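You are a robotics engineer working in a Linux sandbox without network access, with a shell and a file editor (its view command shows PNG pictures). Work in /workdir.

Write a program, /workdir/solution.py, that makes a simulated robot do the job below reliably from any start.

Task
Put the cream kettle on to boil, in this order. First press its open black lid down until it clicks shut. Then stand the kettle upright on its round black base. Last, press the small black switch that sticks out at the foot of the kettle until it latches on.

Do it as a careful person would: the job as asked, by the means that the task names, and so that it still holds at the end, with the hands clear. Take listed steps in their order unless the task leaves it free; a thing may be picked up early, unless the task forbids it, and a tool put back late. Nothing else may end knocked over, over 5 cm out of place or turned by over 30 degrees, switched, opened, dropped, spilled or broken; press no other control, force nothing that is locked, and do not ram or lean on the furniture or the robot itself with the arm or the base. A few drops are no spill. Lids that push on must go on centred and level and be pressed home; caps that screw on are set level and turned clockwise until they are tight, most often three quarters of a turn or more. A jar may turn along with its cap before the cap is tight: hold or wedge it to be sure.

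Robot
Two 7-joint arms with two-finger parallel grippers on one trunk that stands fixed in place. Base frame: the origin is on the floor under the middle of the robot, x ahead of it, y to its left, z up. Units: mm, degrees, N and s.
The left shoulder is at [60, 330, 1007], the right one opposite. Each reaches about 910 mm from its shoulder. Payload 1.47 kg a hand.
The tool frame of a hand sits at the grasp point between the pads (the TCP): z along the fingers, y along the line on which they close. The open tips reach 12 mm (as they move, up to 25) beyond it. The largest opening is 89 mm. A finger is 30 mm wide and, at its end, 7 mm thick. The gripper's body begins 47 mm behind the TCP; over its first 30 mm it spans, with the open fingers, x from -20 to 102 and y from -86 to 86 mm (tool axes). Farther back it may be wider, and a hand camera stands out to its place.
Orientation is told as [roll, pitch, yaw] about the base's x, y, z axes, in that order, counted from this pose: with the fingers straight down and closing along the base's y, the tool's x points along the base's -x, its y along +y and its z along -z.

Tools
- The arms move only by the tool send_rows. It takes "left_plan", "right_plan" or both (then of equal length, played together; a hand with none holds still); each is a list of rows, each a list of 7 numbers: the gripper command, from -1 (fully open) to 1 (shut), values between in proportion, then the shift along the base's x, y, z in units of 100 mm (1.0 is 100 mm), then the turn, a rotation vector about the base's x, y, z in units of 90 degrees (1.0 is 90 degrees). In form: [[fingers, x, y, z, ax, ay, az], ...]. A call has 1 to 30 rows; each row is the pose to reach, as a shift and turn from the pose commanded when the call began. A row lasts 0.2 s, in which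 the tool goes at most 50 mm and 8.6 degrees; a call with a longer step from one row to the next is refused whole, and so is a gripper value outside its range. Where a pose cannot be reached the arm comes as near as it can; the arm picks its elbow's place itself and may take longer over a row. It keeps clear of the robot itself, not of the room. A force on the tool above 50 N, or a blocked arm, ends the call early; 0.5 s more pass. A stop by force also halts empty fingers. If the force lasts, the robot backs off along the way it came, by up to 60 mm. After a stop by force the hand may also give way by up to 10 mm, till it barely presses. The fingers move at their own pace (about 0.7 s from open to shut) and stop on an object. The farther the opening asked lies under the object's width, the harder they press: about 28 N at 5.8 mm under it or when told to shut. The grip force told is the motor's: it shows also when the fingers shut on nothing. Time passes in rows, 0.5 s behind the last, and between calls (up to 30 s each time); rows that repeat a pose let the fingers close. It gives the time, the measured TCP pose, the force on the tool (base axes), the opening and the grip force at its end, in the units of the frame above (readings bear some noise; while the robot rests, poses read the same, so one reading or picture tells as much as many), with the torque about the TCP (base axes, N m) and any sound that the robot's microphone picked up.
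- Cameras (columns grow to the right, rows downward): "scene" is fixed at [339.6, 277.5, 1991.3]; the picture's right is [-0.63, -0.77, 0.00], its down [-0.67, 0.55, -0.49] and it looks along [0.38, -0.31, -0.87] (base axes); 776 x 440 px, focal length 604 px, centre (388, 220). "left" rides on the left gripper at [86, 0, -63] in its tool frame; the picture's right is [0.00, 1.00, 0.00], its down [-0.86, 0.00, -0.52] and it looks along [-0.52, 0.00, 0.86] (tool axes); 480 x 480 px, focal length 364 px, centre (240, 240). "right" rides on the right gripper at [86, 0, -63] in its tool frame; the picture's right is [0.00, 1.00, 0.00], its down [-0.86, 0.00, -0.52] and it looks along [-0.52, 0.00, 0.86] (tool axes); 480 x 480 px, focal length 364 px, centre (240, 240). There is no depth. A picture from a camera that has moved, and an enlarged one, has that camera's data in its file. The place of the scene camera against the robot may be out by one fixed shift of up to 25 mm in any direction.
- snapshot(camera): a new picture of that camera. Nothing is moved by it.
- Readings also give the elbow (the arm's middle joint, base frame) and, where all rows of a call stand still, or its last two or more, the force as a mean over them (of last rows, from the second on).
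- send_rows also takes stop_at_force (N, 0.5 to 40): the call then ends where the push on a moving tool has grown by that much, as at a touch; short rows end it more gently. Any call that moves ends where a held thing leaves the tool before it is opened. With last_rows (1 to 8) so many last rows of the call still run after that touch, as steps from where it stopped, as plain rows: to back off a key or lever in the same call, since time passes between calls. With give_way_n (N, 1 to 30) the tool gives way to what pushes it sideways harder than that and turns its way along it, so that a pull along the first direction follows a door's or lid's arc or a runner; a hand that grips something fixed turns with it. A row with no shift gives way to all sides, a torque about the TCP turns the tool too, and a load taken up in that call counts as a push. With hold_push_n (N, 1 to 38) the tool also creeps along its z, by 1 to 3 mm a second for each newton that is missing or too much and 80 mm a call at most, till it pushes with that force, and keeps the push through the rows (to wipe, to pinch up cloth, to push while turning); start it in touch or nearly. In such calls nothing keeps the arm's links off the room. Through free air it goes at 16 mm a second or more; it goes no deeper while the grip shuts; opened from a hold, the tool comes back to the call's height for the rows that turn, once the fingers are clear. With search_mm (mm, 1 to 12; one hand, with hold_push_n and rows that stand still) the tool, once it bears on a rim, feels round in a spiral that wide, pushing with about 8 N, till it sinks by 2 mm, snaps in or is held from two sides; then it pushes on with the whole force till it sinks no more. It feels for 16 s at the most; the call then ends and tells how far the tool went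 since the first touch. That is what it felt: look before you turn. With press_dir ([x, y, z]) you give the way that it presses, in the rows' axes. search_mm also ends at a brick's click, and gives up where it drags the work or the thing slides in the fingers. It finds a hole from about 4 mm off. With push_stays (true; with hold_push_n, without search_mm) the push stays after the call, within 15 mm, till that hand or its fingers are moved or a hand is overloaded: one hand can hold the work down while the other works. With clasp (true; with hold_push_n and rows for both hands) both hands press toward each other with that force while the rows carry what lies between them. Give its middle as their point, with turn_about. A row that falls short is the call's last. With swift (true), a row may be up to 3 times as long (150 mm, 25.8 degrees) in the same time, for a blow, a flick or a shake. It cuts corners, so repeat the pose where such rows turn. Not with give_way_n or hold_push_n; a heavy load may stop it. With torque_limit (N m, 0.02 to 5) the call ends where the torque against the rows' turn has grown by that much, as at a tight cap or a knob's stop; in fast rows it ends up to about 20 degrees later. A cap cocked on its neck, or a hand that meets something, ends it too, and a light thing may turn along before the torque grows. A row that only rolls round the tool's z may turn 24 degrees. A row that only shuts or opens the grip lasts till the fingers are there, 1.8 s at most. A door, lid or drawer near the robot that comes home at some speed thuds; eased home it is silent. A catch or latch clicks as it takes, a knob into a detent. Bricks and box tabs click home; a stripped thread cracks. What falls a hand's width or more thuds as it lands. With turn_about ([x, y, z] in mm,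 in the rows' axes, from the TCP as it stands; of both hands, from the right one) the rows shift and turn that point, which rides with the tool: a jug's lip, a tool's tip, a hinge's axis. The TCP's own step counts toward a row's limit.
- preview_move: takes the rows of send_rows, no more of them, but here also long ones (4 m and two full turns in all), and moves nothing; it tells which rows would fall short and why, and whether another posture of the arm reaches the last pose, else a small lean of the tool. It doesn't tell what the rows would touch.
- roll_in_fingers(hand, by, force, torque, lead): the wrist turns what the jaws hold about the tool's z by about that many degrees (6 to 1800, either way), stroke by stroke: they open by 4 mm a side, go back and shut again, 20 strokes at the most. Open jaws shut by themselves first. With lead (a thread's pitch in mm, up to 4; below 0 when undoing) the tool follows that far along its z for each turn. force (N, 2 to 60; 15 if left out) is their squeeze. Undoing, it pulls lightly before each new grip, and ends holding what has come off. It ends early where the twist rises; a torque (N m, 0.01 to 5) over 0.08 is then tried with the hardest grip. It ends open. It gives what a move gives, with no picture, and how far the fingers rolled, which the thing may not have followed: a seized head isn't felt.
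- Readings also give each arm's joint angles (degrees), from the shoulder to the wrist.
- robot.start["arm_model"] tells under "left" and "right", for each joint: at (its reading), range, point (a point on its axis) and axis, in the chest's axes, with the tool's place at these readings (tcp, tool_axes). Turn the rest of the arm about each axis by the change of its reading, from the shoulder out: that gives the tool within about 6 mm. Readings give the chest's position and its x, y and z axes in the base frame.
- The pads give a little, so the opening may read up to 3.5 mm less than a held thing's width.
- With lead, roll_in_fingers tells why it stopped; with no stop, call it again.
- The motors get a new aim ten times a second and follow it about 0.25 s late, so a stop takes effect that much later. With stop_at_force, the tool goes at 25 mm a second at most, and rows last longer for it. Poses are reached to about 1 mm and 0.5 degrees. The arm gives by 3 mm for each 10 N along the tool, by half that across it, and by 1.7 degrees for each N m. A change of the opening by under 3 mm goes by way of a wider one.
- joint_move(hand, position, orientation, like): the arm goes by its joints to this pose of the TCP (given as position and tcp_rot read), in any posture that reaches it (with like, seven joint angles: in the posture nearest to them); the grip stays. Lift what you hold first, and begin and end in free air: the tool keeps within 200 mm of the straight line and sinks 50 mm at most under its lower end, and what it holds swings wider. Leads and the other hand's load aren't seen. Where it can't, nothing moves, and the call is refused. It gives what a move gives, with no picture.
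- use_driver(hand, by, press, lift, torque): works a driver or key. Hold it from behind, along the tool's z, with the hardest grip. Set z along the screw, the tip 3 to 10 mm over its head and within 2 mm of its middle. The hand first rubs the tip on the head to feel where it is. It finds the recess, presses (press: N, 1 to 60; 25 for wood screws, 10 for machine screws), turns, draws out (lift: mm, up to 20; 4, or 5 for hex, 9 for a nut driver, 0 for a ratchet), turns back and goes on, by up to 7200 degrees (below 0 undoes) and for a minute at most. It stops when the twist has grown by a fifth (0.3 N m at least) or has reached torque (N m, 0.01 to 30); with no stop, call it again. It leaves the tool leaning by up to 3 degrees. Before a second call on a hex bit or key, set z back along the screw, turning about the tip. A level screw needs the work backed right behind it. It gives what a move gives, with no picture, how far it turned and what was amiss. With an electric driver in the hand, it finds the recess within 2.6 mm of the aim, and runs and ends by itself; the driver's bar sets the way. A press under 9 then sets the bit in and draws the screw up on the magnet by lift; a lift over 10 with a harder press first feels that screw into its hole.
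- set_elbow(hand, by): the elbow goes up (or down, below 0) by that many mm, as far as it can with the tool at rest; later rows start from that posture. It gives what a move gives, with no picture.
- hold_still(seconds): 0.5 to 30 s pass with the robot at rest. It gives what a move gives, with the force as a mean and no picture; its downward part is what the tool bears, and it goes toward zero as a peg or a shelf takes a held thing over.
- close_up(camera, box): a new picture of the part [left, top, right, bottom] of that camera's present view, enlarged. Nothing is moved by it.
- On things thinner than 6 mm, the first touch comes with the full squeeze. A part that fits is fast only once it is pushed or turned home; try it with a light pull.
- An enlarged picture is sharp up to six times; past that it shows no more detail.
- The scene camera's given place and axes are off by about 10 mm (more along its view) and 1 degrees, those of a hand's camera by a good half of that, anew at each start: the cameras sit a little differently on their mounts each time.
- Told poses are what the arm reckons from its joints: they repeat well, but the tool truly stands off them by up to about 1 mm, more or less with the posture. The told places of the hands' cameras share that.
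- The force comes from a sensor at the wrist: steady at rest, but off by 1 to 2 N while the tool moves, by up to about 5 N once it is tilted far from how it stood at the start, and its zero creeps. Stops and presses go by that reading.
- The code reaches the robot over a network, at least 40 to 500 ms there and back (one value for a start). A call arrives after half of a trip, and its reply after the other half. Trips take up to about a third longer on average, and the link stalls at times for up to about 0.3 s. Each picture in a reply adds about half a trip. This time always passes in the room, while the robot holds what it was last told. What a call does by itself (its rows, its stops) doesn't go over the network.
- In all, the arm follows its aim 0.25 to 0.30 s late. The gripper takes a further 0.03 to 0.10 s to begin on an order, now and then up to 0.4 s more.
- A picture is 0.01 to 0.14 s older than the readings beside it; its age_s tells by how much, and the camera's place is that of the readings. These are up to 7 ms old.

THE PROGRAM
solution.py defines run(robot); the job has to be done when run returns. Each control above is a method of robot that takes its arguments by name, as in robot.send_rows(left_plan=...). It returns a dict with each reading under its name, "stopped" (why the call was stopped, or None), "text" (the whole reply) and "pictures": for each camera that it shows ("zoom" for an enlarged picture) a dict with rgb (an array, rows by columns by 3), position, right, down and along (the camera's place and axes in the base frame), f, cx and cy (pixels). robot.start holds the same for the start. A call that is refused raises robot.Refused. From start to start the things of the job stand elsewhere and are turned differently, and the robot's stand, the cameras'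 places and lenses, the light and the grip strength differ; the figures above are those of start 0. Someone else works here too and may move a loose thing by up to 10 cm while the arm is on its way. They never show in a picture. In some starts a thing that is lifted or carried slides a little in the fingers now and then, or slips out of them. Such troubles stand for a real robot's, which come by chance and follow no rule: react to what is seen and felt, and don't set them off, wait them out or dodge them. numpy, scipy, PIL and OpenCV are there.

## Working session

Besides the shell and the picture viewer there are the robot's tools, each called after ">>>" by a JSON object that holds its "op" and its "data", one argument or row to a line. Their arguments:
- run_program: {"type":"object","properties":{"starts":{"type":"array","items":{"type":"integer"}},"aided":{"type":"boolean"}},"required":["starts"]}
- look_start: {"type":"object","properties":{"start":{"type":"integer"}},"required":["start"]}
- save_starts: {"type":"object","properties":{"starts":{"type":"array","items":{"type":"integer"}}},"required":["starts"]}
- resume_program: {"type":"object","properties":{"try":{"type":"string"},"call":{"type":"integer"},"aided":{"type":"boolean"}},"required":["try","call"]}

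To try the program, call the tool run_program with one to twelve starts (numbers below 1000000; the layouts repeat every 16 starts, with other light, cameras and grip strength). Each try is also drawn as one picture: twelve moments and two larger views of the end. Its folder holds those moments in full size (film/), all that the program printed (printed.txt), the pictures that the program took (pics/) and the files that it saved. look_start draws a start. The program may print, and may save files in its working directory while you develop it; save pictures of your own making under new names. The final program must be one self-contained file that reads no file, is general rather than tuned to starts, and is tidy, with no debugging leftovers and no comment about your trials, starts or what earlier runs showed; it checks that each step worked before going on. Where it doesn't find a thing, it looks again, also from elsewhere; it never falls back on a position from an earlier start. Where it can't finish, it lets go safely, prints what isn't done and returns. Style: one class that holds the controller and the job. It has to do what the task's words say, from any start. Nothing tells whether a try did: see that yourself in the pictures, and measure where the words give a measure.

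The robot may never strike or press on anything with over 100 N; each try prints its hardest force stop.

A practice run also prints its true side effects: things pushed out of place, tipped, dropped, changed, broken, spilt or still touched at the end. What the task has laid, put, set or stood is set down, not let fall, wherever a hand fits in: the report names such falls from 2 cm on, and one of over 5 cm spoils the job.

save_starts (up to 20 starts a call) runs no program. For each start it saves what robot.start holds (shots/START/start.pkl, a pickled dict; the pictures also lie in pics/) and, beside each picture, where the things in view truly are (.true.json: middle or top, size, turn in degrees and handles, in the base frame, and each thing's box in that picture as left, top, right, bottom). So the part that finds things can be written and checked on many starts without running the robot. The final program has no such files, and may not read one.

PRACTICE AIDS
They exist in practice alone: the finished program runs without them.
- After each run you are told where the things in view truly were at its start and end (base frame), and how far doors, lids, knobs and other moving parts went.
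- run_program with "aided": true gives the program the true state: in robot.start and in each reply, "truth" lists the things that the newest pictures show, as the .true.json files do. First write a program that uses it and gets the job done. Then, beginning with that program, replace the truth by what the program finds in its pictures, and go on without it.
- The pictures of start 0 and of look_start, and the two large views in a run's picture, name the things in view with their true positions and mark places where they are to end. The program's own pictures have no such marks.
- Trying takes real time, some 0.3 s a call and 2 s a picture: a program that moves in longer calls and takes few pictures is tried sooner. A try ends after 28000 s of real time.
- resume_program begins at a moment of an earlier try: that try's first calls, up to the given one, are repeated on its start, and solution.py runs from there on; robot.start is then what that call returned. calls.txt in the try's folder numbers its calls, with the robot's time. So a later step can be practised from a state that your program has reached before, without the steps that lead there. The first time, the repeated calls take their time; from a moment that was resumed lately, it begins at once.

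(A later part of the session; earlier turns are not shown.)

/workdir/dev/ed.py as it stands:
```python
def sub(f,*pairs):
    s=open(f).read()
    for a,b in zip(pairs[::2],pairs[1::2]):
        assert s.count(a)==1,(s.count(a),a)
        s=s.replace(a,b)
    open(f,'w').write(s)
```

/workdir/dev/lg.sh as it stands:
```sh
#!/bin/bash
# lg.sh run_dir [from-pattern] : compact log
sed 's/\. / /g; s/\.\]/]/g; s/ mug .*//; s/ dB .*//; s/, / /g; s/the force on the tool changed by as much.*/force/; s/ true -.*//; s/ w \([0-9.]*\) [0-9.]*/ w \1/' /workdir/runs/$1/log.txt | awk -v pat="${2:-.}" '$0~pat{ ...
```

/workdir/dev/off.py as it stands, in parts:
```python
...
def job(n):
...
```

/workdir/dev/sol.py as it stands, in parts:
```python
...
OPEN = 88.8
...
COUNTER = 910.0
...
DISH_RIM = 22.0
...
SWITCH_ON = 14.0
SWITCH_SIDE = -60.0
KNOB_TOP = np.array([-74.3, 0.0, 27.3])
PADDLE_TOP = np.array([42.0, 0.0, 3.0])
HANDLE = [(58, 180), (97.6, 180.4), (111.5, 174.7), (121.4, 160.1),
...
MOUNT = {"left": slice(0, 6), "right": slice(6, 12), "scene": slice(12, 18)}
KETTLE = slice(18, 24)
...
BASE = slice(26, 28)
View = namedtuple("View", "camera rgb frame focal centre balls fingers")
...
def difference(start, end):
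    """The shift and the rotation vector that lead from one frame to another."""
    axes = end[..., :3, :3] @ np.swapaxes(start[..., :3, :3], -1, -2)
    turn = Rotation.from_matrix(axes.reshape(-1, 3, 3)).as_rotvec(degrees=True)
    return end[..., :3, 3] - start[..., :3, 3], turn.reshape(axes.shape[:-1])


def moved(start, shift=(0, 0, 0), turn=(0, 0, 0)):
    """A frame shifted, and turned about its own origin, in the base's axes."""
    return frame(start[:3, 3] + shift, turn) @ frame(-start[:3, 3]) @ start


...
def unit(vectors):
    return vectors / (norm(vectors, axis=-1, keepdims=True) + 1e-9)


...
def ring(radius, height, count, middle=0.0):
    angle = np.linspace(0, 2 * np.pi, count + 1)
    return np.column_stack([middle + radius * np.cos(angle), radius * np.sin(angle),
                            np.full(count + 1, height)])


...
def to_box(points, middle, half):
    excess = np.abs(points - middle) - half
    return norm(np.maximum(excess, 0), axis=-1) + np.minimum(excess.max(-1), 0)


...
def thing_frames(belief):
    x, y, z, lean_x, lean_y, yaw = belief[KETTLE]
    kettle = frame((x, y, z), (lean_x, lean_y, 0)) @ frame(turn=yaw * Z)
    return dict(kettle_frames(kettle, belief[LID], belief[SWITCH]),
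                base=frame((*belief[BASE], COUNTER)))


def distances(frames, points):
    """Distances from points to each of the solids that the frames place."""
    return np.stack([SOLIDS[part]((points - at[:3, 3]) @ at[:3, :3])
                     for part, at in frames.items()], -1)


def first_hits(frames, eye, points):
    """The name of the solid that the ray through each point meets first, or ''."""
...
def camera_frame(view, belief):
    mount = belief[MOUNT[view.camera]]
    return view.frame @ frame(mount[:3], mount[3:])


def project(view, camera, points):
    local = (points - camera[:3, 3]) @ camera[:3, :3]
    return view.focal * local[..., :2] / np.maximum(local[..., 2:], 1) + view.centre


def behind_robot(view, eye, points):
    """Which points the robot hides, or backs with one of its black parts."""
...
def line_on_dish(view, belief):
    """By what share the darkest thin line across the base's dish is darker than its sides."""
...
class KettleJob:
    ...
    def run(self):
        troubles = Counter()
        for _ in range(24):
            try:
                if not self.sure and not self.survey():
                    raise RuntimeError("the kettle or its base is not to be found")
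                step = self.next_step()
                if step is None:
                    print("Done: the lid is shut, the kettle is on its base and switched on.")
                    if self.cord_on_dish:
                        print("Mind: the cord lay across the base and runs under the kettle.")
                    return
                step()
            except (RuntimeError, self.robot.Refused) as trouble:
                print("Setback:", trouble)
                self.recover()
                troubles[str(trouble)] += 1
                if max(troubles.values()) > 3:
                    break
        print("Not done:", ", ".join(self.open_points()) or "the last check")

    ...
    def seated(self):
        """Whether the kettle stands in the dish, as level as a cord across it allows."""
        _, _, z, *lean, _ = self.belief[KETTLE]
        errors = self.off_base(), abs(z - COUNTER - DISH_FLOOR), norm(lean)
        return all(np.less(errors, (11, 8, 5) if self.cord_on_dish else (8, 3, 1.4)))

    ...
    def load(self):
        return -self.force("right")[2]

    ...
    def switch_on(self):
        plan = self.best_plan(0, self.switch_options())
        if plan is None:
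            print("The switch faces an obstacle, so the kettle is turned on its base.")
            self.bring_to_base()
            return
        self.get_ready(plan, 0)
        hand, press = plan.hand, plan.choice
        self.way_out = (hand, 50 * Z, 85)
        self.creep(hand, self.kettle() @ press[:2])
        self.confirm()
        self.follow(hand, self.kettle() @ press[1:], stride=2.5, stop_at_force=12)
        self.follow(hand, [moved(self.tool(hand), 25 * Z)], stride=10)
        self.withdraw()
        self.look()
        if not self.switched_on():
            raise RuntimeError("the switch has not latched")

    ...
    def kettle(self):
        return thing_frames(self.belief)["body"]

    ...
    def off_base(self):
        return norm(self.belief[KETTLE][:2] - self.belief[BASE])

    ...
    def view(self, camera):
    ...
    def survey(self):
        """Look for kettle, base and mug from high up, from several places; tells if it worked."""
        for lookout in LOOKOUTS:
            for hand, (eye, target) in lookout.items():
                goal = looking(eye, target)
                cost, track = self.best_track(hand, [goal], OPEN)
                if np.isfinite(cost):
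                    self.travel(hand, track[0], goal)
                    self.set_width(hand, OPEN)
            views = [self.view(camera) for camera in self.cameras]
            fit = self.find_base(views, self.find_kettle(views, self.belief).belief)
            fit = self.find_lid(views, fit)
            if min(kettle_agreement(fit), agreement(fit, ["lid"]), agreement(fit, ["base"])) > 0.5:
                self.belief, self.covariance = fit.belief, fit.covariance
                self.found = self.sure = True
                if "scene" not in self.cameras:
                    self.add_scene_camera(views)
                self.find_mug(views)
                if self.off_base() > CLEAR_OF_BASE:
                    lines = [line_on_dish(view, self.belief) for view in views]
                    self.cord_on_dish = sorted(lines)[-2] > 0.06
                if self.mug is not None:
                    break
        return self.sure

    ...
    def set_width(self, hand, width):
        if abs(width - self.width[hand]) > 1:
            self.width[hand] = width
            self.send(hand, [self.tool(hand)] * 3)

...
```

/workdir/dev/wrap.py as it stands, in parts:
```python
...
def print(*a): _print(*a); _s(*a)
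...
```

View /workdir/runs/039_start22007/film.png

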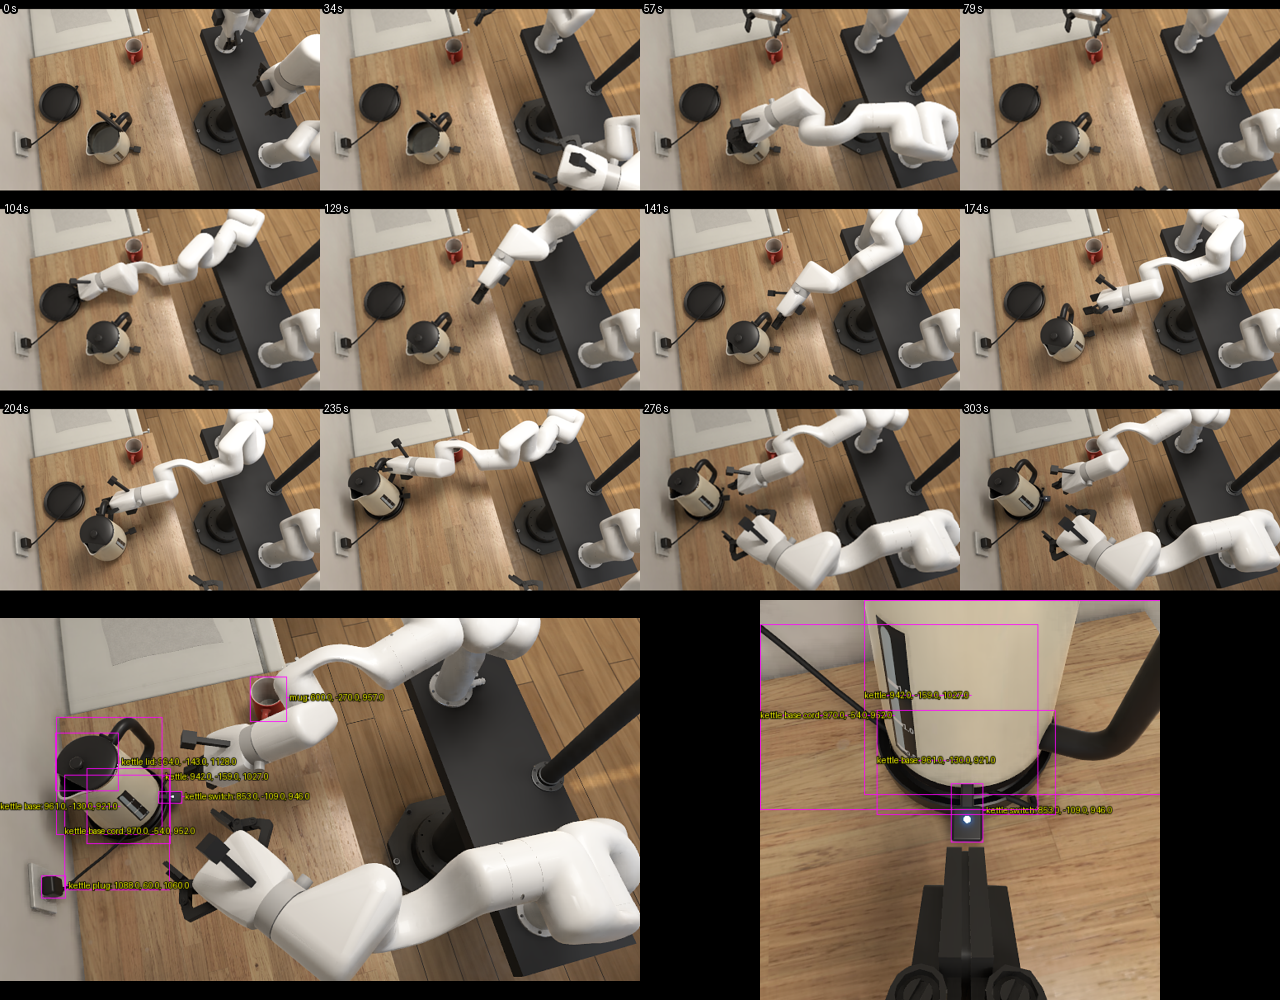

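```bash
cd /workdir/dev; cat > t.py <<'E'
from off import *
def free(view,belief):
    eye=camera_frame(view,belief)[:3,3]; pts=ring(60,COUNTER+DISH_RIM,16)+(*belief[BASE],0)
    px=project(view,camera_frame(view,belief),pts)
    inside=((px>4)&(px<np.array(view.rgb.shape[1::-1])-4)).all()
    return inside and (first_hits(thing_frames(belief),eye,pts)=='base').all() and not behind_robot(view,eye,pts).any()
for d in sorted(glob.glob('../runs/03[6-9]_*')):
    n=int(d.split('start')[1])%16; S={c:[] for c in MOUNT}
    for f in sorted(glob.glob(d+'/look_*.pkl')):
        v,b,a,l=pickle.load(open(f,'rb'))
        if b[2] is not None or norm(a[KETTLE][:2]-a[BASE])<190: break
        for x in v:
            x=View(*x)
            if free(x,a): S[x.camera].append(round(100*line_on_dish(x,a)))
    al=sum(S.values(),[])
    print('CORD' if n in (7,13) else '    ',d[8:],n,'median',np.median(al) if al else None,'mean %.1f'%np.mean(al),[(round(np.median(s)),len(s)) if s else None for s in S.values()],flush=True)
E
python t.py 2>&1 | sort | cut -c1-110
```

```text
     036_start1008 0 median 1.0 mean 0.7 [(2, 2), (0, 1), (0, 6)]
     036_start10089 9 median 1.0 mean 1.0 [(2, 2), (0, 1), (1, 5)]
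     036_start11098 10 median 2.0 mean 2.3 [(4, 6), (2, 1), (2, 6)]
     036_start12107 11 median 1.0 mean 1.6 [(2, 2), (3, 1), (1, 2)]
     036_start2017 1 median 2.0 mean 3.6 [(6, 4), (1, 1), (1, 6)]
     036_start3026 2 median 1.5 mean 5.6 [None, (10, 4), (1, 6)]
     036_start4035 3 median 1.0 mean 2.5 [(6, 3), (1, 1), (1, 9)]
     036_start5044 4 median 1.0 mean 1.8 [(2, 6), (1, 1), (1, 16)]
     036_start6053 5 median 2.0 mean 3.9 [(2, 8), (20, 2), (2, 9)]
     036_start7062 6 median 2.0 mean 2.4 [(2, 2), (2, 1), (2, 8)]
     036_start9080 8 median 3.0 mean 7.6 [(4, 6), (2, 1), (2, 6)]
     037_start12107 11 median 1.0 mean 1.1 [(2, 2), (1, 4), (1, 8)]
     037_start14014 14 median 2.0 mean 2.0 [(1, 1), (2, 1), (2, 6)]
     037_start15007 15 median 2.0 mean 1.6 [(1, 6), (1, 1), (2, 10)]
     037_start16003 3 median 2.0 mean 2.3 [(5, 3), (1, 1), (1, 9)]
     037_start17014 6 median 2.0 mean 2.1 [(2, 2), (2, 1), (2, 9)]
     037_start18005 5 median 1.0 mean 3.4 [(2, 8), (20, 2), (1, 8)]
     037_start19004 12 median 1.0 mean 3.1 [(2, 6), (1, 1), (1, 6)]
     037_start5044 4 median 1.0 mean 1.7 [(2, 4), (2, 1), (1, 14)]
     038_start100014 14 median 1.0 mean 1.3 [(2, 4), (2, 1), (1, 7)]
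     038_start322228 4 median 1.0 mean 1.9 [(4, 4), (2, 1), (1, 15)]
     038_start544446 14 median 1.0 mean 1.3 [(2, 4), (2, 1), (1, 7)]
     038_start655561 9 median 0.0 mean 0.5 [(2, 1), (1, 1), (0, 6)]
     038_start766672 0 median 1.0 mean 1.4 [(2, 2), (1, 1), (1, 6)]
     038_start877779 3 median 1.0 mean 1.9 [(4, 3), (1, 1), (1, 9)]
     039_start20003 3 median 1.0 mean 1.6 [(4, 3), (1, 1), (1, 9)]
     039_start21000 8 median 4.0 mean 12.4 [(3, 6), (2, 1), (5, 5)]
     039_start24004 4 median 2.0 mean 2.3 [(4, 4), (2, 1), (2, 15)]
     039_start25006 14 median 1.0 mean 1.1 [(2, 2), (1, 1), (1, 9)]
     039_start26009 9 median 1.0 mean 1.0 [(1, 1), (3, 1), (0, 6)]
     039_start877779 3 median 1.0 mean 1.8 [(4, 3), (2, 1), (1, 9)]
CORD 036_start8071 7 median 9.0 mean 12.5 [(16, 1), (14, 1), (9, 9)]
CORD 038_start211117 13 median 17.0 mean 15.9 [(21, 10), (14, 2), (10, 7)]
CORD 038_start433335 7 median 4.0 mean 8.0 [(9, 1), (4, 1), (4, 10)]
CORD 039_start22007 7 median 18.5 mean 17.5 [(14, 1), (9, 1), (20, 8)]
CORD 039_start23005 13 median 18.0 mean 17.9 [(27, 9), (5, 1), (8, 6)]
```

```bash
cd /workdir/dev; cat > e.py <<'E'
from ed import sub
sub('sol.py','sorted(lines)[-2] > 0.06','sorted(lines)[-2] > 0.04',
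'''                    if self.cord_on_dish:
                        print("Mind: the cord lay across the base and runs under the kettle.")
''','''                    if (lean := norm(self.belief[KETTLE][3:5])) > LEVEL:
                        print(f"Mind: it leans by {lean:.0f} degrees; the cord seems to be under it.")
''',
'else (8, 3, 1.4)))','else (8, 3, LEVEL)))',
'SWITCH_SIDE = -60.0\n','SWITCH_SIDE = -60.0\nLEVEL = 1.4\n',
'self.way_out = (hand, 50 * Z, 85)','self.way_out = (hand, 60 * Z, 100)')
E
python e.py; cat > fault.py <<'E'

class Faulty(Logged):
    """development only: stale beliefs (as if things had been moved) and a lost grip"""
    def __init__(self, robot):
        super().__init__(robot)
        self.r = np.random.default_rng(int(abs(robot.start['left_position'][0]) * 10)); self.todo = set(FAULTS)
    def stale(self, what, tag):
        if tag not in self.todo: return
        self.todo.discard(tag); a = self.r.uniform(0, 6.28); d = self.r.uniform(50, 100) * np.array([np.cos(a), np.sin(a)])
        if what is KETTLE: self.belief[KETTLE][5] += self.r.uniform(-20, 20)
        self.belief[what][:2] += d; print('FAULT', tag, d.round())
    def confirm(self, tolerance=12):
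        f = sys._getframe(1); names = (f.f_code.co_name, f.f_back.f_code.co_name)
        if names == ('get_ready', 'shut_lid'): self.stale(KETTLE, 'lid')
        if names == ('get_ready', 'pick_up'): self.stale(KETTLE, 'pick') if 'pick' in self.todo else self.stale(BASE, 'base')
        super().confirm(tolerance)
    def glide(self, kettle):
        d = norm(kettle[:2, 3] - self.belief[BASE]); now = self.off_base()
        if 'slip' in self.todo and norm(kettle[:2, 3] - self.belief[KETTLE][:2]) > 60 and now > 260:
            self.todo.discard('slip'); super().glide(moved(self.kettle(), 0.4 * difference(self.kettle(), kettle)[0])); self.lose()
        elif 'rim' in self.todo and d < 5 and now > 150:
            self.todo.discard('rim'); k = self.r.uniform(25, 110); print('at', k)
            super().glide(moved(kettle, k * unit((self.kettle()[:3, 3] - kettle[:3, 3]) * (1, 1, 0)))); self.lose()
        elif 'carrybase' in self.todo and d > 100 and now > 260:
            super().glide(kettle); self.stale(BASE, 'carrybase')
        else: super().glide(kettle)
    def lose(self):
        print('FAULT lose'); w = self.width['right']; self.set_width('right', OPEN)
def run(robot):
    Faulty(robot).run()
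E
cat > mkf.sh <<'E'
#!/bin/bash
cd /workdir && (cat dev/sol.py dev/wrap.py; echo "FAULTS = '$*'.split()"; cat dev/fault.py) > solution.py && python -c "import ast;ast.parse(open('solution.py').read())" && echo ok
E
chmod +x mkf.sh; ./mkf.sh lid pick base carrybase
```

```text
ok
```

>>> {"op": "run_program", "data": {
  "starts": [1008,2017,3026,10089],
  "aided": true
}}

```text
start 1008: the program ran to its end; ended at 242 s after 114 calls; force stops 0; side effects: none; picture: runs/040_start1008/film.png
truly, at the start (base frame, mm): kettle lid middle [735.0, 122.0, 1166.0], turned to 81.8 degrees (shut 0.0, open 82.0); kettle middle [722.0, 139.0, 1008.0], turned -54.0 degrees; kettle base top [895.0, -200.0, 927.0], turned -124.0 degrees; kettle switch middle [658.0, 63.0, 932.0], turned to 0.0 degrees (shut 0.0, open 14.0)
truly, at the end (base frame, mm): kettle lid middle [898.0, -204.0, 1125.0], turned to -0.0 degrees (shut 0.0, open 82.0); kettle middle [899.0, -232.0, 1024.0], turned -86.0 degrees; kettle base top [895.0, -200.0, 927.0], turned -124.0 degrees; kettle switch middle [806.0, -262.0, 939.0], turned to 14.0 degrees (shut 0.0, open 14.0); mug middle [600.0, -270.0, 957.0], turned 70.0 degrees; kettle base middle [895.0, -200.0, 921.0], turned -124.0 degrees; kettle plug middle [1088.0, 60.0, 1060.0], turned -90.0 degrees
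truly, parts that move: kettle lid turns from 0 (shut) to 82 (open) degrees: 81.8 at the start, -0 to 81.8 on the way, -0 at the end; kettle switch turns from 0 (shut) to 14 (open) degrees: 0 at the start, 0 to 14 on the way, 14 at the end
FAULT lid [ 49. -70.]
Setback: the kettle is no longer where it was
FAULT pick [-20. -47.]
Setback: the kettle is no longer where it was
FAULT base [ 43. -44.]
Setback: the base is no longer where it was
FAULT carrybase [-85.   9.]
Done: the lid is shut, the kettle is on its base and switched on.

start 2017: the program ran to its end; ended at 233 s after 125 calls; force stops 0; side effects: none; picture: runs/040_start2017/film.png
truly, at the start (base frame, mm): kettle lid middle [641.0, 192.0, 1166.0], turned to 81.8 degrees (shut 0.0, open 82.0); kettle middle [655.0, 209.0, 1008.0], turned -130.0 degrees; kettle base top [906.0, -296.0, 927.0], turned -90.0 degrees; kettle switch middle [565.0, 252.0, 932.0], turned to 0.0 degrees (shut 0.0, open 14.0)
truly, at the end (base frame, mm): kettle lid middle [905.0, -303.0, 1125.0], turned to -0.0 degrees (shut 0.0, open 82.0); kettle middle [891.0, -327.0, 1024.0], turned -119.0 degrees; kettle switch middle [796.0, -302.0, 939.0], turned to 14.0 degrees (shut 0.0, open 14.0); mug middle [600.0, -270.0, 957.0], turned 70.0 degrees; kettle base middle [906.0, -296.0, 921.0], turned -90.0 degrees; kettle base cord middle [1037.0, -70.0, 944.0]; kettle plug middle [1088.0, 60.0, 1060.0], turned -90.0 degrees
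truly, parts that move: kettle lid turns from 0 (shut) to 82 (open) degrees: 81.8 at the start, -0 to 81.8 on the way, -0 at the end; kettle switch turns from 0 (shut) to 14 (open) degrees: 0 at the start, 0 to 14 on the way, 14 at the end; tap spout turns from 0 (shut) to 60 (open) degrees: 0 at the start, 0 to 0 on the way, 0 at the end; top sink unit drawer slides from 0 (shut) to 475 (open) mm: 0 at the start, 0 to 0 on the way, 0 at the end; second sink unit drawer slides from 0 (shut) to 475 (open) mm: 0 at the start, 0 to 0 on the way, 0 at the end
FAULT lid [-41. -83.]
Setback: the kettle is no longer where it was
FAULT pick [ 95. -14.]
Setback: the kettle is no longer where it was
FAULT base [87.  9.]
Setback: the base is no longer where it was
FAULT carrybase [ 74. -38.]
Done: the lid is shut, the kettle is on its base and switched on.

start 3026: the program ran to its end; ended at 217 s after 112 calls; force stops 0; side effects: none; picture: runs/040_start3026/film.png
truly, at the start (base frame, mm): kettle lid middle [687.0, -29.0, 1166.0], turned to 81.8 degrees (shut 0.0, open 82.0); kettle middle [702.0, -13.0, 1008.0], turned -135.0 degrees; kettle base top [967.0, -152.0, 927.0], turned -176.0 degrees; kettle switch middle [616.0, 38.0, 932.0], turned to 0.0 degrees (shut 0.0, open 14.0)
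truly, at the end (base frame, mm): kettle lid middle [965.0, -160.0, 1125.0], turned to -0.0 degrees (shut 0.0, open 82.0); kettle middle [946.0, -180.0, 1024.0], turned -132.0 degrees; kettle switch middle [859.0, -134.0, 938.0], turned to 14.0 degrees (shut 0.0, open 14.0); kettle base middle [967.0, -152.0, 921.0], turned -176.0 degrees; mug middle [600.0, -270.0, 957.0], turned 70.0 degrees; kettle base cord middle [1069.0, -51.0, 939.0]; kettle plug middle [1088.0, 60.0, 1060.0], turned -90.0 degrees
truly, parts that move: kettle lid turns from 0 (shut) to 82 (open) degrees: 81.8 at the start, -0 to 81.8 on the way, -0 at the end; kettle switch turns from 0 (shut) to 14 (open) degrees: 0 at the start, 0 to 14 on the way, 14 at the end
FAULT lid [ 14. -76.]
Setback: the kettle is no longer where it was
FAULT pick [98. -3.]
Setback: the kettle is no longer where it was
FAULT base [90. -6.]
Setback: the base is no longer where it was
FAULT carrybase [-42. -91.]
Done: the lid is shut, the kettle is on its base and switched on.

start 10089: the program ran to its end; ended at 245 s after 117 calls; force stops 0; side effects: none; picture: runs/040_start10089/film.png
truly, at the start (base frame, mm): kettle lid middle [739.0, 103.0, 1166.0], turned to 81.8 degrees (shut 0.0, open 82.0); kettle middle [749.0, 122.0, 1008.0], turned -121.0 degrees; kettle base top [851.0, -160.0, 927.0], turned -4.0 degrees; kettle switch middle [654.0, 150.0, 932.0], turned to 0.0 degrees (shut 0.0, open 14.0)
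truly, at the end (base frame, mm): kettle lid middle [853.0, -166.0, 1125.0], turned to -0.0 degrees (shut 0.0, open 82.0); kettle middle [844.0, -192.0, 1024.0], turned -108.0 degrees; kettle switch middle [746.0, -185.0, 939.0], turned to 14.0 degrees (shut 0.0, open 14.0); mug middle [600.0, -270.0, 957.0], turned 70.0 degrees; kettle base middle [851.0, -160.0, 921.0], turned -5.0 degrees; kettle base cord middle [929.0, 0.0, 960.0]; top sink unit drawer middle [725.0, -79.0, 778.0], slid to 0.0 (shut 0.0, open 475.0)
truly, parts that move: kettle lid turns from 0 (shut) to 82 (open) degrees: 81.8 at the start, -0 to 81.8 on the way, -0 at the end; kettle switch turns from 0 (shut) to 14 (open) degrees: 0 at the start, 0 to 14 on the way, 14 at the end; tap spout turns from 0 (shut) to 60 (open) degrees: 0 at the start, 0 to 0 on the way, 0 at the end; top sink unit drawer slides from 0 (shut) to 475 (open) mm: 0 at the start, 0 to 0 on the way, 0 at the end; second sink unit drawer slides from 0 (shut) to 475 (open) mm: 0 at the start, 0 to 0 on the way, 0 at the end
FAULT lid [-69. -64.]
Setback: the kettle is no longer where it was
FAULT pick [-12.  54.]
Setback: the kettle is no longer where it was
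FAULT base [67. 59.]
Setback: the base is no longer where it was
FAULT carrybase [-32.  43.]
Done: the lid is shut, the kettle is on its base and switched on.
```

```bash
cd /workdir/dev; ./mkf.sh slip rim
```

```text
ok
```

>>> {"op": "run_program", "data": {
  "starts": [1008,2017,11098,10089],
  "aided": true
}}

```text
start 1008: the program ran to its end; ended at 629 s after 219 calls; force stops 0; side effects: kettle tipped; spilled 433 ml or g; spilled 37 ml, which were soaked up; kettle base was pushed out of place; kettle was dropped, not set down; something was spilt; picture: runs/041_start1008/film.png
truly, at the start (base frame, mm): kettle lid middle [735.0, 122.0, 1166.0], turned to 81.8 degrees (shut 0.0, open 82.0); kettle middle [722.0, 139.0, 1008.0], turned -54.0 degrees; kettle base top [895.0, -200.0, 927.0], turned -124.0 degrees; kettle switch middle [658.0, 63.0, 932.0], turned to 0.0 degrees (shut 0.0, open 14.0)
truly, at the end (base frame, mm): kettle lid middle [827.0, -661.0, 907.0], turned to -0.0 degrees (shut 0.0, open 82.0); kettle middle [770.0, -573.0, 906.0], turned -164.0 degrees; kettle base top [957.0, -161.0, 927.0], turned -139.0 degrees; kettle switch middle [688.0, -530.0, 991.0], turned to -0.0 degrees (shut 0.0, open 14.0)
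truly, parts that move: kettle lid turns from 0 (shut) to 82 (open) degrees: 81.8 at the start, -0 to 82 on the way, -0 at the end; kettle switch turns from 0 (shut) to 14 (open) degrees: 0 at the start, 0 to 0 on the way, -0 at the end
FAULT lose
Setback: the hand does not bear the kettle
Setback while recovering: the kettle is lost from sight
Setback while recovering: the right hand is caught
at 97.0156531779882
FAULT lose
Setback: an arm touched something
Setback while recovering: an arm touched something
Setback while recovering: an arm touched something
Setback: the right arm has no clear way
Setback: the right arm was stopped on its way
Setback while recovering: the kettle is lost from sight
Setback: the kettle or its base is not to be found
Setback while recovering: the kettle is lost from sight
Setback: the kettle or its base is not to be found
Setback while recovering: the kettle is lost from sight
Setback: the kettle or its base is not to be found
Setback while recovering: the kettle is lost from sight
Setback: the kettle or its base is not to be found
Setback while recovering: the kettle is lost from sight
Not done: finding the kettle and its base, standing the kettle on its base, switching it on

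start 2017: the program ran to its end; ended at 412 s after 200 calls; force stops 0; side effects: none; picture: runs/041_start2017/film.png
truly, at the start (base frame, mm): kettle lid middle [641.0, 192.0, 1166.0], turned to 81.8 degrees (shut 0.0, open 82.0); kettle middle [655.0, 209.0, 1008.0], turned -130.0 degrees; kettle base top [906.0, -296.0, 927.0], turned -90.0 degrees; kettle switch middle [565.0, 252.0, 932.0], turned to 0.0 degrees (shut 0.0, open 14.0)
truly, at the end (base frame, mm): kettle lid middle [905.0, -296.0, 1125.0], turned to -0.0 degrees (shut 0.0, open 82.0); kettle middle [901.0, -324.0, 1024.0], turned -96.0 degrees; kettle switch middle [804.0, -337.0, 939.0], turned to 14.0 degrees (shut 0.0, open 14.0); mug middle [600.0, -270.0, 957.0], turned 70.0 degrees; kettle base middle [906.0, -296.0, 921.0], turned -91.0 degrees; kettle plug middle [1088.0, 60.0, 1060.0], turned -90.0 degrees; napkin middle [829.0, -721.0, 850.0], its own corners [[668.0, -568.0, 851.0], [676.0, -870.0, 851.0], [980.0, -868.0, 851.0], [972.0, -566.0, 851.0]], 100% lying open
truly, parts that move: kettle lid turns from 0 (shut) to 82 (open) degrees: 81.8 at the start, -0 to 81.8 on the way, -0 at the end; kettle switch turns from 0 (shut) to 14 (open) degrees: 0 at the start, 0 to 14 on the way, 14 at the end; tap spout turns from 0 (shut) to 60 (open) degrees: 0 at the start, 0 to 0 on the way, 0 at the end; top sink unit drawer slides from 0 (shut) to 475 (open) mm: 0 at the start, 0 to 0 on the way, 0 at the end; second sink unit drawer slides from 0 (shut) to 475 (open) mm: 0 at the start, 0 to 0 on the way, 0 at the end
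FAULT lose
Setback: the kettle hangs askew
at 82.57450077164137
FAULT lose
Setback: the hand does not bear the kettle
Setback while recovering: the kettle is lost from sight
Setback while recovering: the kettle is lost from sight
Setback: the kettle or its base is not to be found
Done: the lid is shut, the kettle is on its base and switched on.

start 11098: the program ran to its end; ended at 289 s after 188 calls; force stops 0; side effects: none; picture: runs/041_start11098/film.png
truly, at the start (base frame, mm): kettle lid middle [694.0, 116.0, 1166.0], turned to 81.8 degrees (shut 0.0, open 82.0); kettle middle [705.0, 135.0, 1008.0], turned -121.0 degrees; kettle base top [911.0, -204.0, 927.0], turned -1.0 degrees; kettle switch middle [610.0, 164.0, 932.0], turned to 0.0 degrees (shut 0.0, open 14.0)
truly, at the end (base frame, mm): kettle lid middle [912.0, -208.0, 1125.0], turned to -0.0 degrees (shut 0.0, open 82.0); kettle middle [898.0, -232.0, 1024.0], turned -119.0 degrees; kettle switch middle [803.0, -206.0, 939.0], turned to 14.0 degrees (shut 0.0, open 14.0); mug middle [600.0, -270.0, 957.0], turned 70.0 degrees; kettle base middle [911.0, -203.0, 921.0], turned -2.0 degrees; kettle base cord middle [953.0, -16.0, 951.0]; kettle plug middle [1088.0, 60.0, 1060.0], turned -90.0 degrees
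truly, parts that move: kettle lid turns from 0 (shut) to 82 (open) degrees: 81.8 at the start, -0 to 81.8 on the way, -0 at the end; kettle switch turns from 0 (shut) to 14 (open) degrees: 0 at the start, 0 to 14 on the way, 14 at the end
FAULT lose
Setback: the kettle hangs askew
at 49.10700222512942
FAULT lose
Setback: the hand does not bear the kettle
Done: the lid is shut, the kettle is on its base and switched on.

start 10089: the program ran to its end; ended at 350 s after 181 calls; force stops 0; side effects: none; picture: runs/041_start10089/film.png
truly, at the start (base frame, mm): kettle lid middle [739.0, 103.0, 1166.0], turned to 81.8 degrees (shut 0.0, open 82.0); kettle middle [749.0, 122.0, 1008.0], turned -121.0 degrees; kettle base top [851.0, -160.0, 927.0], turned -4.0 degrees; kettle switch middle [654.0, 150.0, 932.0], turned to 0.0 degrees (shut 0.0, open 14.0)
truly, at the end (base frame, mm): kettle lid middle [852.0, -164.0, 1125.0], turned to -0.0 degrees (shut 0.0, open 82.0); kettle middle [854.0, -192.0, 1024.0], turned -84.0 degrees; kettle switch middle [762.0, -225.0, 938.0], turned to 14.0 degrees (shut 0.0, open 14.0); mug middle [600.0, -270.0, 957.0], turned 70.0 degrees; kettle base middle [851.0, -159.0, 921.0], turned -5.0 degrees; kettle base cord middle [929.0, 0.0, 959.0]; top sink unit drawer middle [725.0, -79.0, 778.0], slid to 0.0 (shut 0.0, open 475.0)
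truly, parts that move: kettle lid turns from 0 (shut) to 82 (open) degrees: 81.8 at the start, -0 to 81.8 on the way, -0 at the end; kettle switch turns from 0 (shut) to 14 (open) degrees: 0 at the start, 0 to 14 on the way, 14 at the end; tap spout turns from 0 (shut) to 60 (open) degrees: 0 at the start, 0 to 0 on the way, 0 at the end; top sink unit drawer slides from 0 (shut) to 475 (open) mm: 0 at the start, 0 to 0 on the way, 0 at the end; second sink unit drawer slides from 0 (shut) to 475 (open) mm: 0 at the start, 0 to 0 on the way, 0 at the end
FAULT lose
Setback: the kettle hangs askew
at 77.63244586008985
FAULT lose
Setback: the hand does not bear the kettle
Done: the lid is shut, the kettle is on its base and switched on.
```

```bash
cd /workdir/dev; ./lg.sh 041_start1008 "FAULT lose" 190 | head -75
```

```text
FAULT lose
52 set_width r t 115.0 [825 5 1063] F [-0.5 -2.5 -5.1] w 88.4 gap 101 agil 80 tq 45.1
Setback: the hand does not bear the kettle
53 put_down r t 116.4 [825 5 1056] F [-1.2 -0.9 -8.1] w 87.9 gap 97 agil 81 tq 45.2 ['stopped in row 4 (right hand): force
54 set_width r t 118.5 [825 5 1057] F [-1.2 -0.4 -5.2] w 68.7
LOOK 7 K [734.7 91 940.6 -0.1 0.6 -50.9] [2 -1.3] off 329.6 ag 0.22 0.00 0.01 0.46 0.92 fits 9 err [-15.8 8.3 16.6 9.9 -4.3 10.6]
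58 put_down r t 135.4 [824 2 1054] F [-0.2 -2.9 -1.2] w 70.8 ['stopped in row 3 (right hand): force
59 set_width r t 137.2 [824 4 1053] F [-1.4 -0.3 -9.6] w 79.2
Setback while recovering: the kettle is lost from sight
60 withdraw r t 138.8 [816 -8 1056] F [-0.2 -2.8 -6.0] w 79.5 ['stopped in row 5 (right hand): force
61 withdraw r t 139.7 [814 -8 1050] F [0.2 -3.0 -5.8] w 79.2
62 withdraw r t 141.0 [812 -10 1048] F [0.3 -2.0 -6.5] w 79.2 ['stopped in row 3 (right hand): force
63 withdraw r t 141.9 [811 -12 1043] F [0.2 -2.0 -5.9] w 79.2
64 withdraw r t 143.2 [809 -13 1044] F [0.0 -2.4 -6.0] w 79.2 ['stopped in row 3 (right hand): force
65 withdraw r t 144.1 [809 -16 1041] F [0.0 -2.8 -5.6] w 79.2
66 withdraw r t 145.4 [806 -17 1042] F [0.1 -2.3 -5.3] w 79.2 ['stopped in row 3 (right hand): force
67 withdraw r t 146.4 [806 -19 1038] F [0.3 -1.6 -3.7] w 79.2
68 withdraw r t 147.6 [804 -21 1040] F [-0.3 -1.2 -0.8] w 80.0 ['stopped in row 3 (right hand): force
69 withdraw r t 149.6 [793 -36 1049] F [-1.5 -2.0 -1.1] w 80.0 ['stopped in row 6 (right hand): force
Setback while recovering: the right hand is caught
LOOK 8 K [755.1 89.5 910 -0 0 -61] [-1.9 0.8] off 319.5 ag 0.90 0.81 0.65 0.93 0.88 fits 1 err [0.4 0.7 -0.2 -0.2 -0.1 -0.4]
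PLAN bring_to_base right [-75 23 9] [44 27 -35 94 102 36 -60] [29 47 -42 73 106 21 -42] gap 36 agil 60 tq 45.7
73 withdraw r t 156.3 [770 -67 1070] F [-0.4 -0.9 -0.4] w 80.0
76 set_width r t 161.4 [751 -82 1057] F [-0.5 -1.1 -0.4] w 88.7
LOOK 9 K [755 89.4 910 0 0 -60.9] [-1.3 0.7] off 319.7 ag 0.93 0.90 0.62 0.95 0.93 fits 1 err [0.3 0.6 -0.3 -0.2 -0.1 -0.3]
80 pick_up r t 167.0 [787 -46 1035] F [-0.6 -1.1 -0.3] w 88.7
LOOK 10 K [755.1 89.5 910 -0 0 -61] [-1.3 0.4] off 319.8 ag 0.88 0.80 0.62 0.93 0.92 fits 1 err [0.4 0.7 -0.3 -0.2 -0.1 -0.3]
84 set_width r t 170.8 [787 -46 1036] F [-0.6 -1.0 -0.4] w 80.0
85 pick_up r t 173.7 [824 -13 1014] F [-0.6 -1.1 -0.4] w 80.0
LOOK 11 K [755.1 89.8 910 -0 0 -61] [-1.4 0.3] off 319.7 ag 0.89 0.56 0.62 0.93 0.93 fits 1 err [0.4 1 -0.3 -0.2 -0.1 -0.4]
89 pick_up r t 176.6 [823 -11 1014] F [-0.4 -1.0 -0.5] w 80.0
90 set_width r t 178.2 [823 -11 1015] F [-0.7 -0.6 -0.2] w 67.9
91 pick_up r t 179.5 [823 -10 1027] F [-0.5 -0.6 -0.5] w 67.9
92 set_width r t 181.0 [823 -11 1027] F [1.7 -1.5 -0.2] w 58.0 gap 87 agil 76 tq 45.9
93 pick_up r t 184.7 [823 -10 1063] F [-0.2 -1.2 -14.2] w 57.7 gap 107 agil 77 tq 45.6
LOOK 12 K [742.7 85.1 944.9 -0.9 1.9 -57.6] [-2.2 1.4] off 321.1 ag 0.91 0.59 0.74 0.93 0.90 fits 1 err [0.9 1 -0.6 -0.6 -0.1 -0.6]
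97 trim_elbow r t 188.2 [823 -10 1064] F [-0.3 -1.0 -14.3] w 57.7 gap 105 agil 86 tq 43.6 -20.07710175850707
98 glide r t 189.8 [820 -13 1064] F [-0.5 -1.2 -14.1] w 57.7 gap 102 agil 88 tq 43.0
99 glide r t 193.3 [853 -122 1064] F [-0.6 -1.0 -14.2] w 59.2 gap 79 agil 86 tq 42.4
LOOK 13 K [787.5 -20.7 941.2 -2.8 3.2 -67.6] [-1.2 2] off 208.5 ag 0.94 0.76 0.84 0.93 0.89 fits 1 err [0.8 0.3 -0.4 -0.4 0.1 -0.3]
103 trim_elbow r t 197.2 [853 -122 1064] F [-0.4 -0.9 -14.5] w 58.9 gap 80 agil 84 tq 42.9 11.368505823272471
104 glide r t 199.4 [846 -127 1068] F [-0.4 -0.9 -14.0] w 58.9 gap 78 agil 86 tq 42.0
at 97.0156531779882
105 glide r t 202.5 [855 -239 1067] F [-0.3 -1.1 -14.1] w 58.9 gap 70 agil 52 tq 40.3
FAULT lose
106 set_width r t 204.2 [856 -237 1069] F [-0.2 -1.3 -8.9] w 87.9 gap 72 agil 52 tq 40.3
LOOK 14 K [835.8 -145.9 937.6 -13.5 -3.1 -83.1] [-1.9 0.5] off 80.2 ag 0.86 0.79 0.71 0.73 0.91 fits 1 err [1.2 0.4 -0.9 -0.1 0.1 -0.7]
110 trim_elbow r t 207.5 [856 -236 1069] F [-0.6 0.4 -10.2] w 87.9 gap 70 agil 54 tq 39.9 -7.092725570360699
111 glide r t 209.6 [862 -268 1047] F [-0.3 -1.0 -14.0] w 88.4 gap 52 agil 65 tq 41.0
112 glide r t 211.7 [910 -320 1051] F [-0.3 -1.1 -14.5] w 88.7 gap 36 agil 56 tq 46.2
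LOOK 15 K [884.7 -201.7 943.8 -1.3 1.5 -84.3] [-0.4 1.8] off 11.0 ag 0.95 0.72 0.84 0.93 0.91 fits 1 err [-0.7 1.5 0.4 0.4 0.1 0.4]
116 glide r t 214.7 [918 -320 1043] F [0.2 -1.6 -14.2] w 88.7 gap 28 agil 52 tq 47.3
LOOK 16 K [895.1 -200.1 937.2 -0.2 0 -84.5] [-0.3 1.6] off 1.0 ag 0.93 0.68 0.84 0.93 0.92 fits 1 err [-0.1 -0.2 -0.8 -0.1 0.2 -0.4]
LEANT 120 send_rows ['the right forearm leant on something up to 53 N']
Setback: an arm touched something
LEANT 121 send_rows ['the right forearm leant on something up to 26 N']
Setback while recovering: an arm touched something
LEANT 122 send_rows ['the right forearm leant on something up to 26 N']
Setback while recovering: an arm touched something
LOOK 17 K [887.3 -197.7 929 2.9 -0.3 -83.9] [-0.5 1.4] off 8.1 ag 0.91 0.67 0.83 0.93 0.94 fits 1 err [0.1 0.6 -0.4 0 -0 -0.1]
PLAN bring_to_base right [-75 23 9] [37 42 -63 90 114 51 -50] [35 60 -61 68 116 31 -32] gap 31 agil 75 tq 45.9
jm 126 l off 1 elbow 0 from [-63 -9 29 102 80 89 -94] want [-35 4 26 88 72 68 -85] got [-34 4 24 88 72 68 -85] ['hardest press of base trunk or arm so far: 53 N']
127 leg l t 233.3 [718 83 1308] F [-2.4 -1.0 2.3] w 88.7 ['hardest press of base trunk or arm so far: 53 N']
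NOROUTE right [27.7 58.8 -46.8 62.8 134.7 21.5 -46.2] [37.4 41.9 -63 89.6 114.4 50.6 -50.3] [-14.3 18.2 31.7 74.2 60.2 44.7 -74.9] {'left': 88.8 'right': 68.0}
Setback: the right arm has no clear way
LOOK 18 K [887.3 -197.4 929.1 2.9 -0.2 -83.8] [-0.9 1] off 8.3 ag 0.91 0.71 0.84 0.91 0.93 fits 1 err [0.3 0.6 -0.6 -0.1 0.1 -0.5]
PLAN bring_to_base right [-75 23 9] [36 40 -60 89 113 49 -51] [34 59 -59 68 114 30 -33] gap 31 agil 72 tq 46.2
131 leg r t 246.2 [474 -896 1367] F [0.3 -0.7 -13.7] w 73.1 ['hardest press of base trunk or arm so far: 53 N']
132 leg r t 251.7 [757 -360 1257] F [-0.5 -0.6 -13.8] w 72.8 ['hardest press of base trunk or arm so far: 53 N']
133 leg r t 252.8 [761 -362 1249] F [-0.3 -1.8 -1.8] w 70.5 ['heard: thud' 'hardest press of base trunk or arm so far: 53 N' 'stopped in row 3 (right hand): the held thing left the tool; the
Setback: the right arm was stopped on its way
LOOK 19 K [887.3 -197.4 929.1 2.9 -0.2 -83.8] [-0.9 1] off 8.3 ag 0.08 0.25 0.06 0.00 0.90 fits 10 err [122.1 275.9 0.3 -87.7 -31.3 52.4]
Setback while recovering: the kettle is lost from sight
137 leg l t 275.2 [608 197 1318] F [-1.8 -1.0 1.8] w 88.7 ['hardest press of base trunk or arm so far: 53 N']
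138 leg l t 277.9 [458 310 1319] F [-1.6 -1.0 1.3] w 88.7 ['hardest press of base trunk or arm so far: 53 N']
```

View /workdir/runs/041_start1008/film.png

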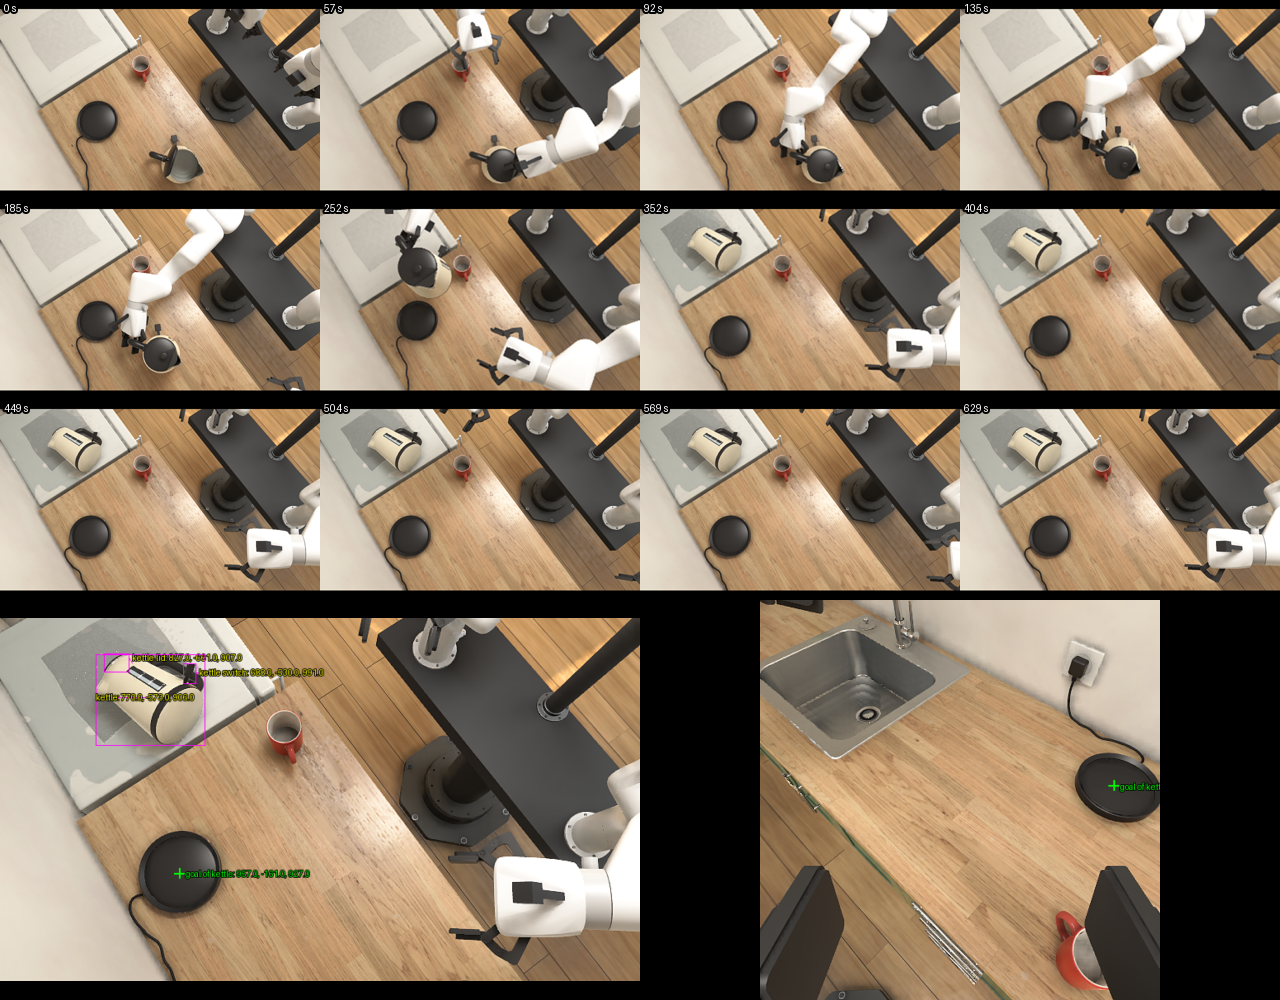

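```bash
cd /workdir/dev; cat > t.py <<'E'
from off import *
np.set_printoptions(suppress=True,precision=1,linewidth=200)
j=job(0); j.readings=None
q=np.array([27.7,58.8,-46.8,62.8,134.7,21.5,-46.2])
v,b,a,l=pickle.load(open('../runs/041_start1008/look_18.pkl','rb')); j.belief=a
for f in (15,16,17,18):
    v,b,a,l=pickle.load(open(f'../runs/041_start1008/look_{f}.pkl','rb')); B=View(*v[0]).balls; B=B[len(B)//2:][:11]
    c=to_box(B[:,:3],(1400,0,0),(1000,2000,COUNTER))-B[:,3]; m=distances({'mug':j.mug},B[:,:3])[:,0]-B[:,3]
    print(f,'counter',c.round(),'mug',m.round())
print(B.round())
E
python t.py; grep -h "mug" ../runs/041_start1008/log.txt | sed 's/.*mug//' | uniq -c; sed -n 118,124p ../runs/041_start1008/calls.txt | cut -c1-200; grep -ho "PLAN bring.*gap [0-9]* agil [0-9]* tq 4[3-9]" ../runs/03[6-9]*/log.txt | awk '{print $(NF-4)}' | sort -n | head -12 | xargs;  grep -h " glide " ../runs/03[6-9]*/log.txt | sed 's/.*gap //' | awk '{print $1}' | sort -n | head -12 | xargs
```

```text
15 counter [292. 226. 185. 179. 166. 178. 197. 211. 222. 131. 184.] mug [426. 338. 260. 207.  70.  82. 111. 151. 196.  36.  91.]
16 counter [292. 222. 176. 166. 156. 167. 186. 199. 210. 120. 174.] mug [426. 335. 253. 194.  60.  71.  99. 137. 182.  28.  83.]
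17 counter [292. 224. 180. 171. 142. 156. 178. 195. 209. 103. 157.] mug [426. 337. 257. 202.  46.  60.  93. 137. 184.   9.  64.]
18 counter [292. 225. 181. 172. 142. 156. 178. 195. 210. 103. 157.] mug [426. 337. 257. 202.  46.  60.  94. 137. 184.   9.  65.]
[[  60. -330. 1007.   62.    0.]
 [ 150. -298. 1049.   62.    0.]
 [ 239. -266. 1092.   62.    0.]
 [ 316. -239. 1128.   62.    0.]
 [ 607. -264. 1104.   52.    0.]
 [ 561. -251. 1118.   52.    0.]
 [ 505. -237. 1135.   47.    0.]
 [ 449. -222. 1152.   47.    0.]
 [ 394. -207. 1170.   50.    0.]
 [ 655. -274. 1060.   47.    0.]
 [ 670. -282. 1114.   47.    0.]]
     28  [594. -288. 70.]
118 215.2 s snapshot
119 215.4 s snapshot
120 222.2 s send_rows
121 224.3 s send_rows
122 225.9 s send_rows
123 226.1 s snapshot
124 226.4 s snapshot
31 31 31 32 33 33 36 36 40 45 46 47
44 46 47 57 59 61 62 62 63 63 64 64
```

```bash
cd /workdir/dev; cat > t2.py <<'E'
import pickle,cv2,numpy as np
v=pickle.load(open('../runs/041_start1008/look_17.pkl','rb'))[0]
cv2.imwrite('t.png',np.hstack([cv2.resize(x[1],(int(x[1].shape[1]*480/x[1].shape[0]),480)) for x in v])[...,::-1])
E
python t2.py
```

```text
(no output)
```

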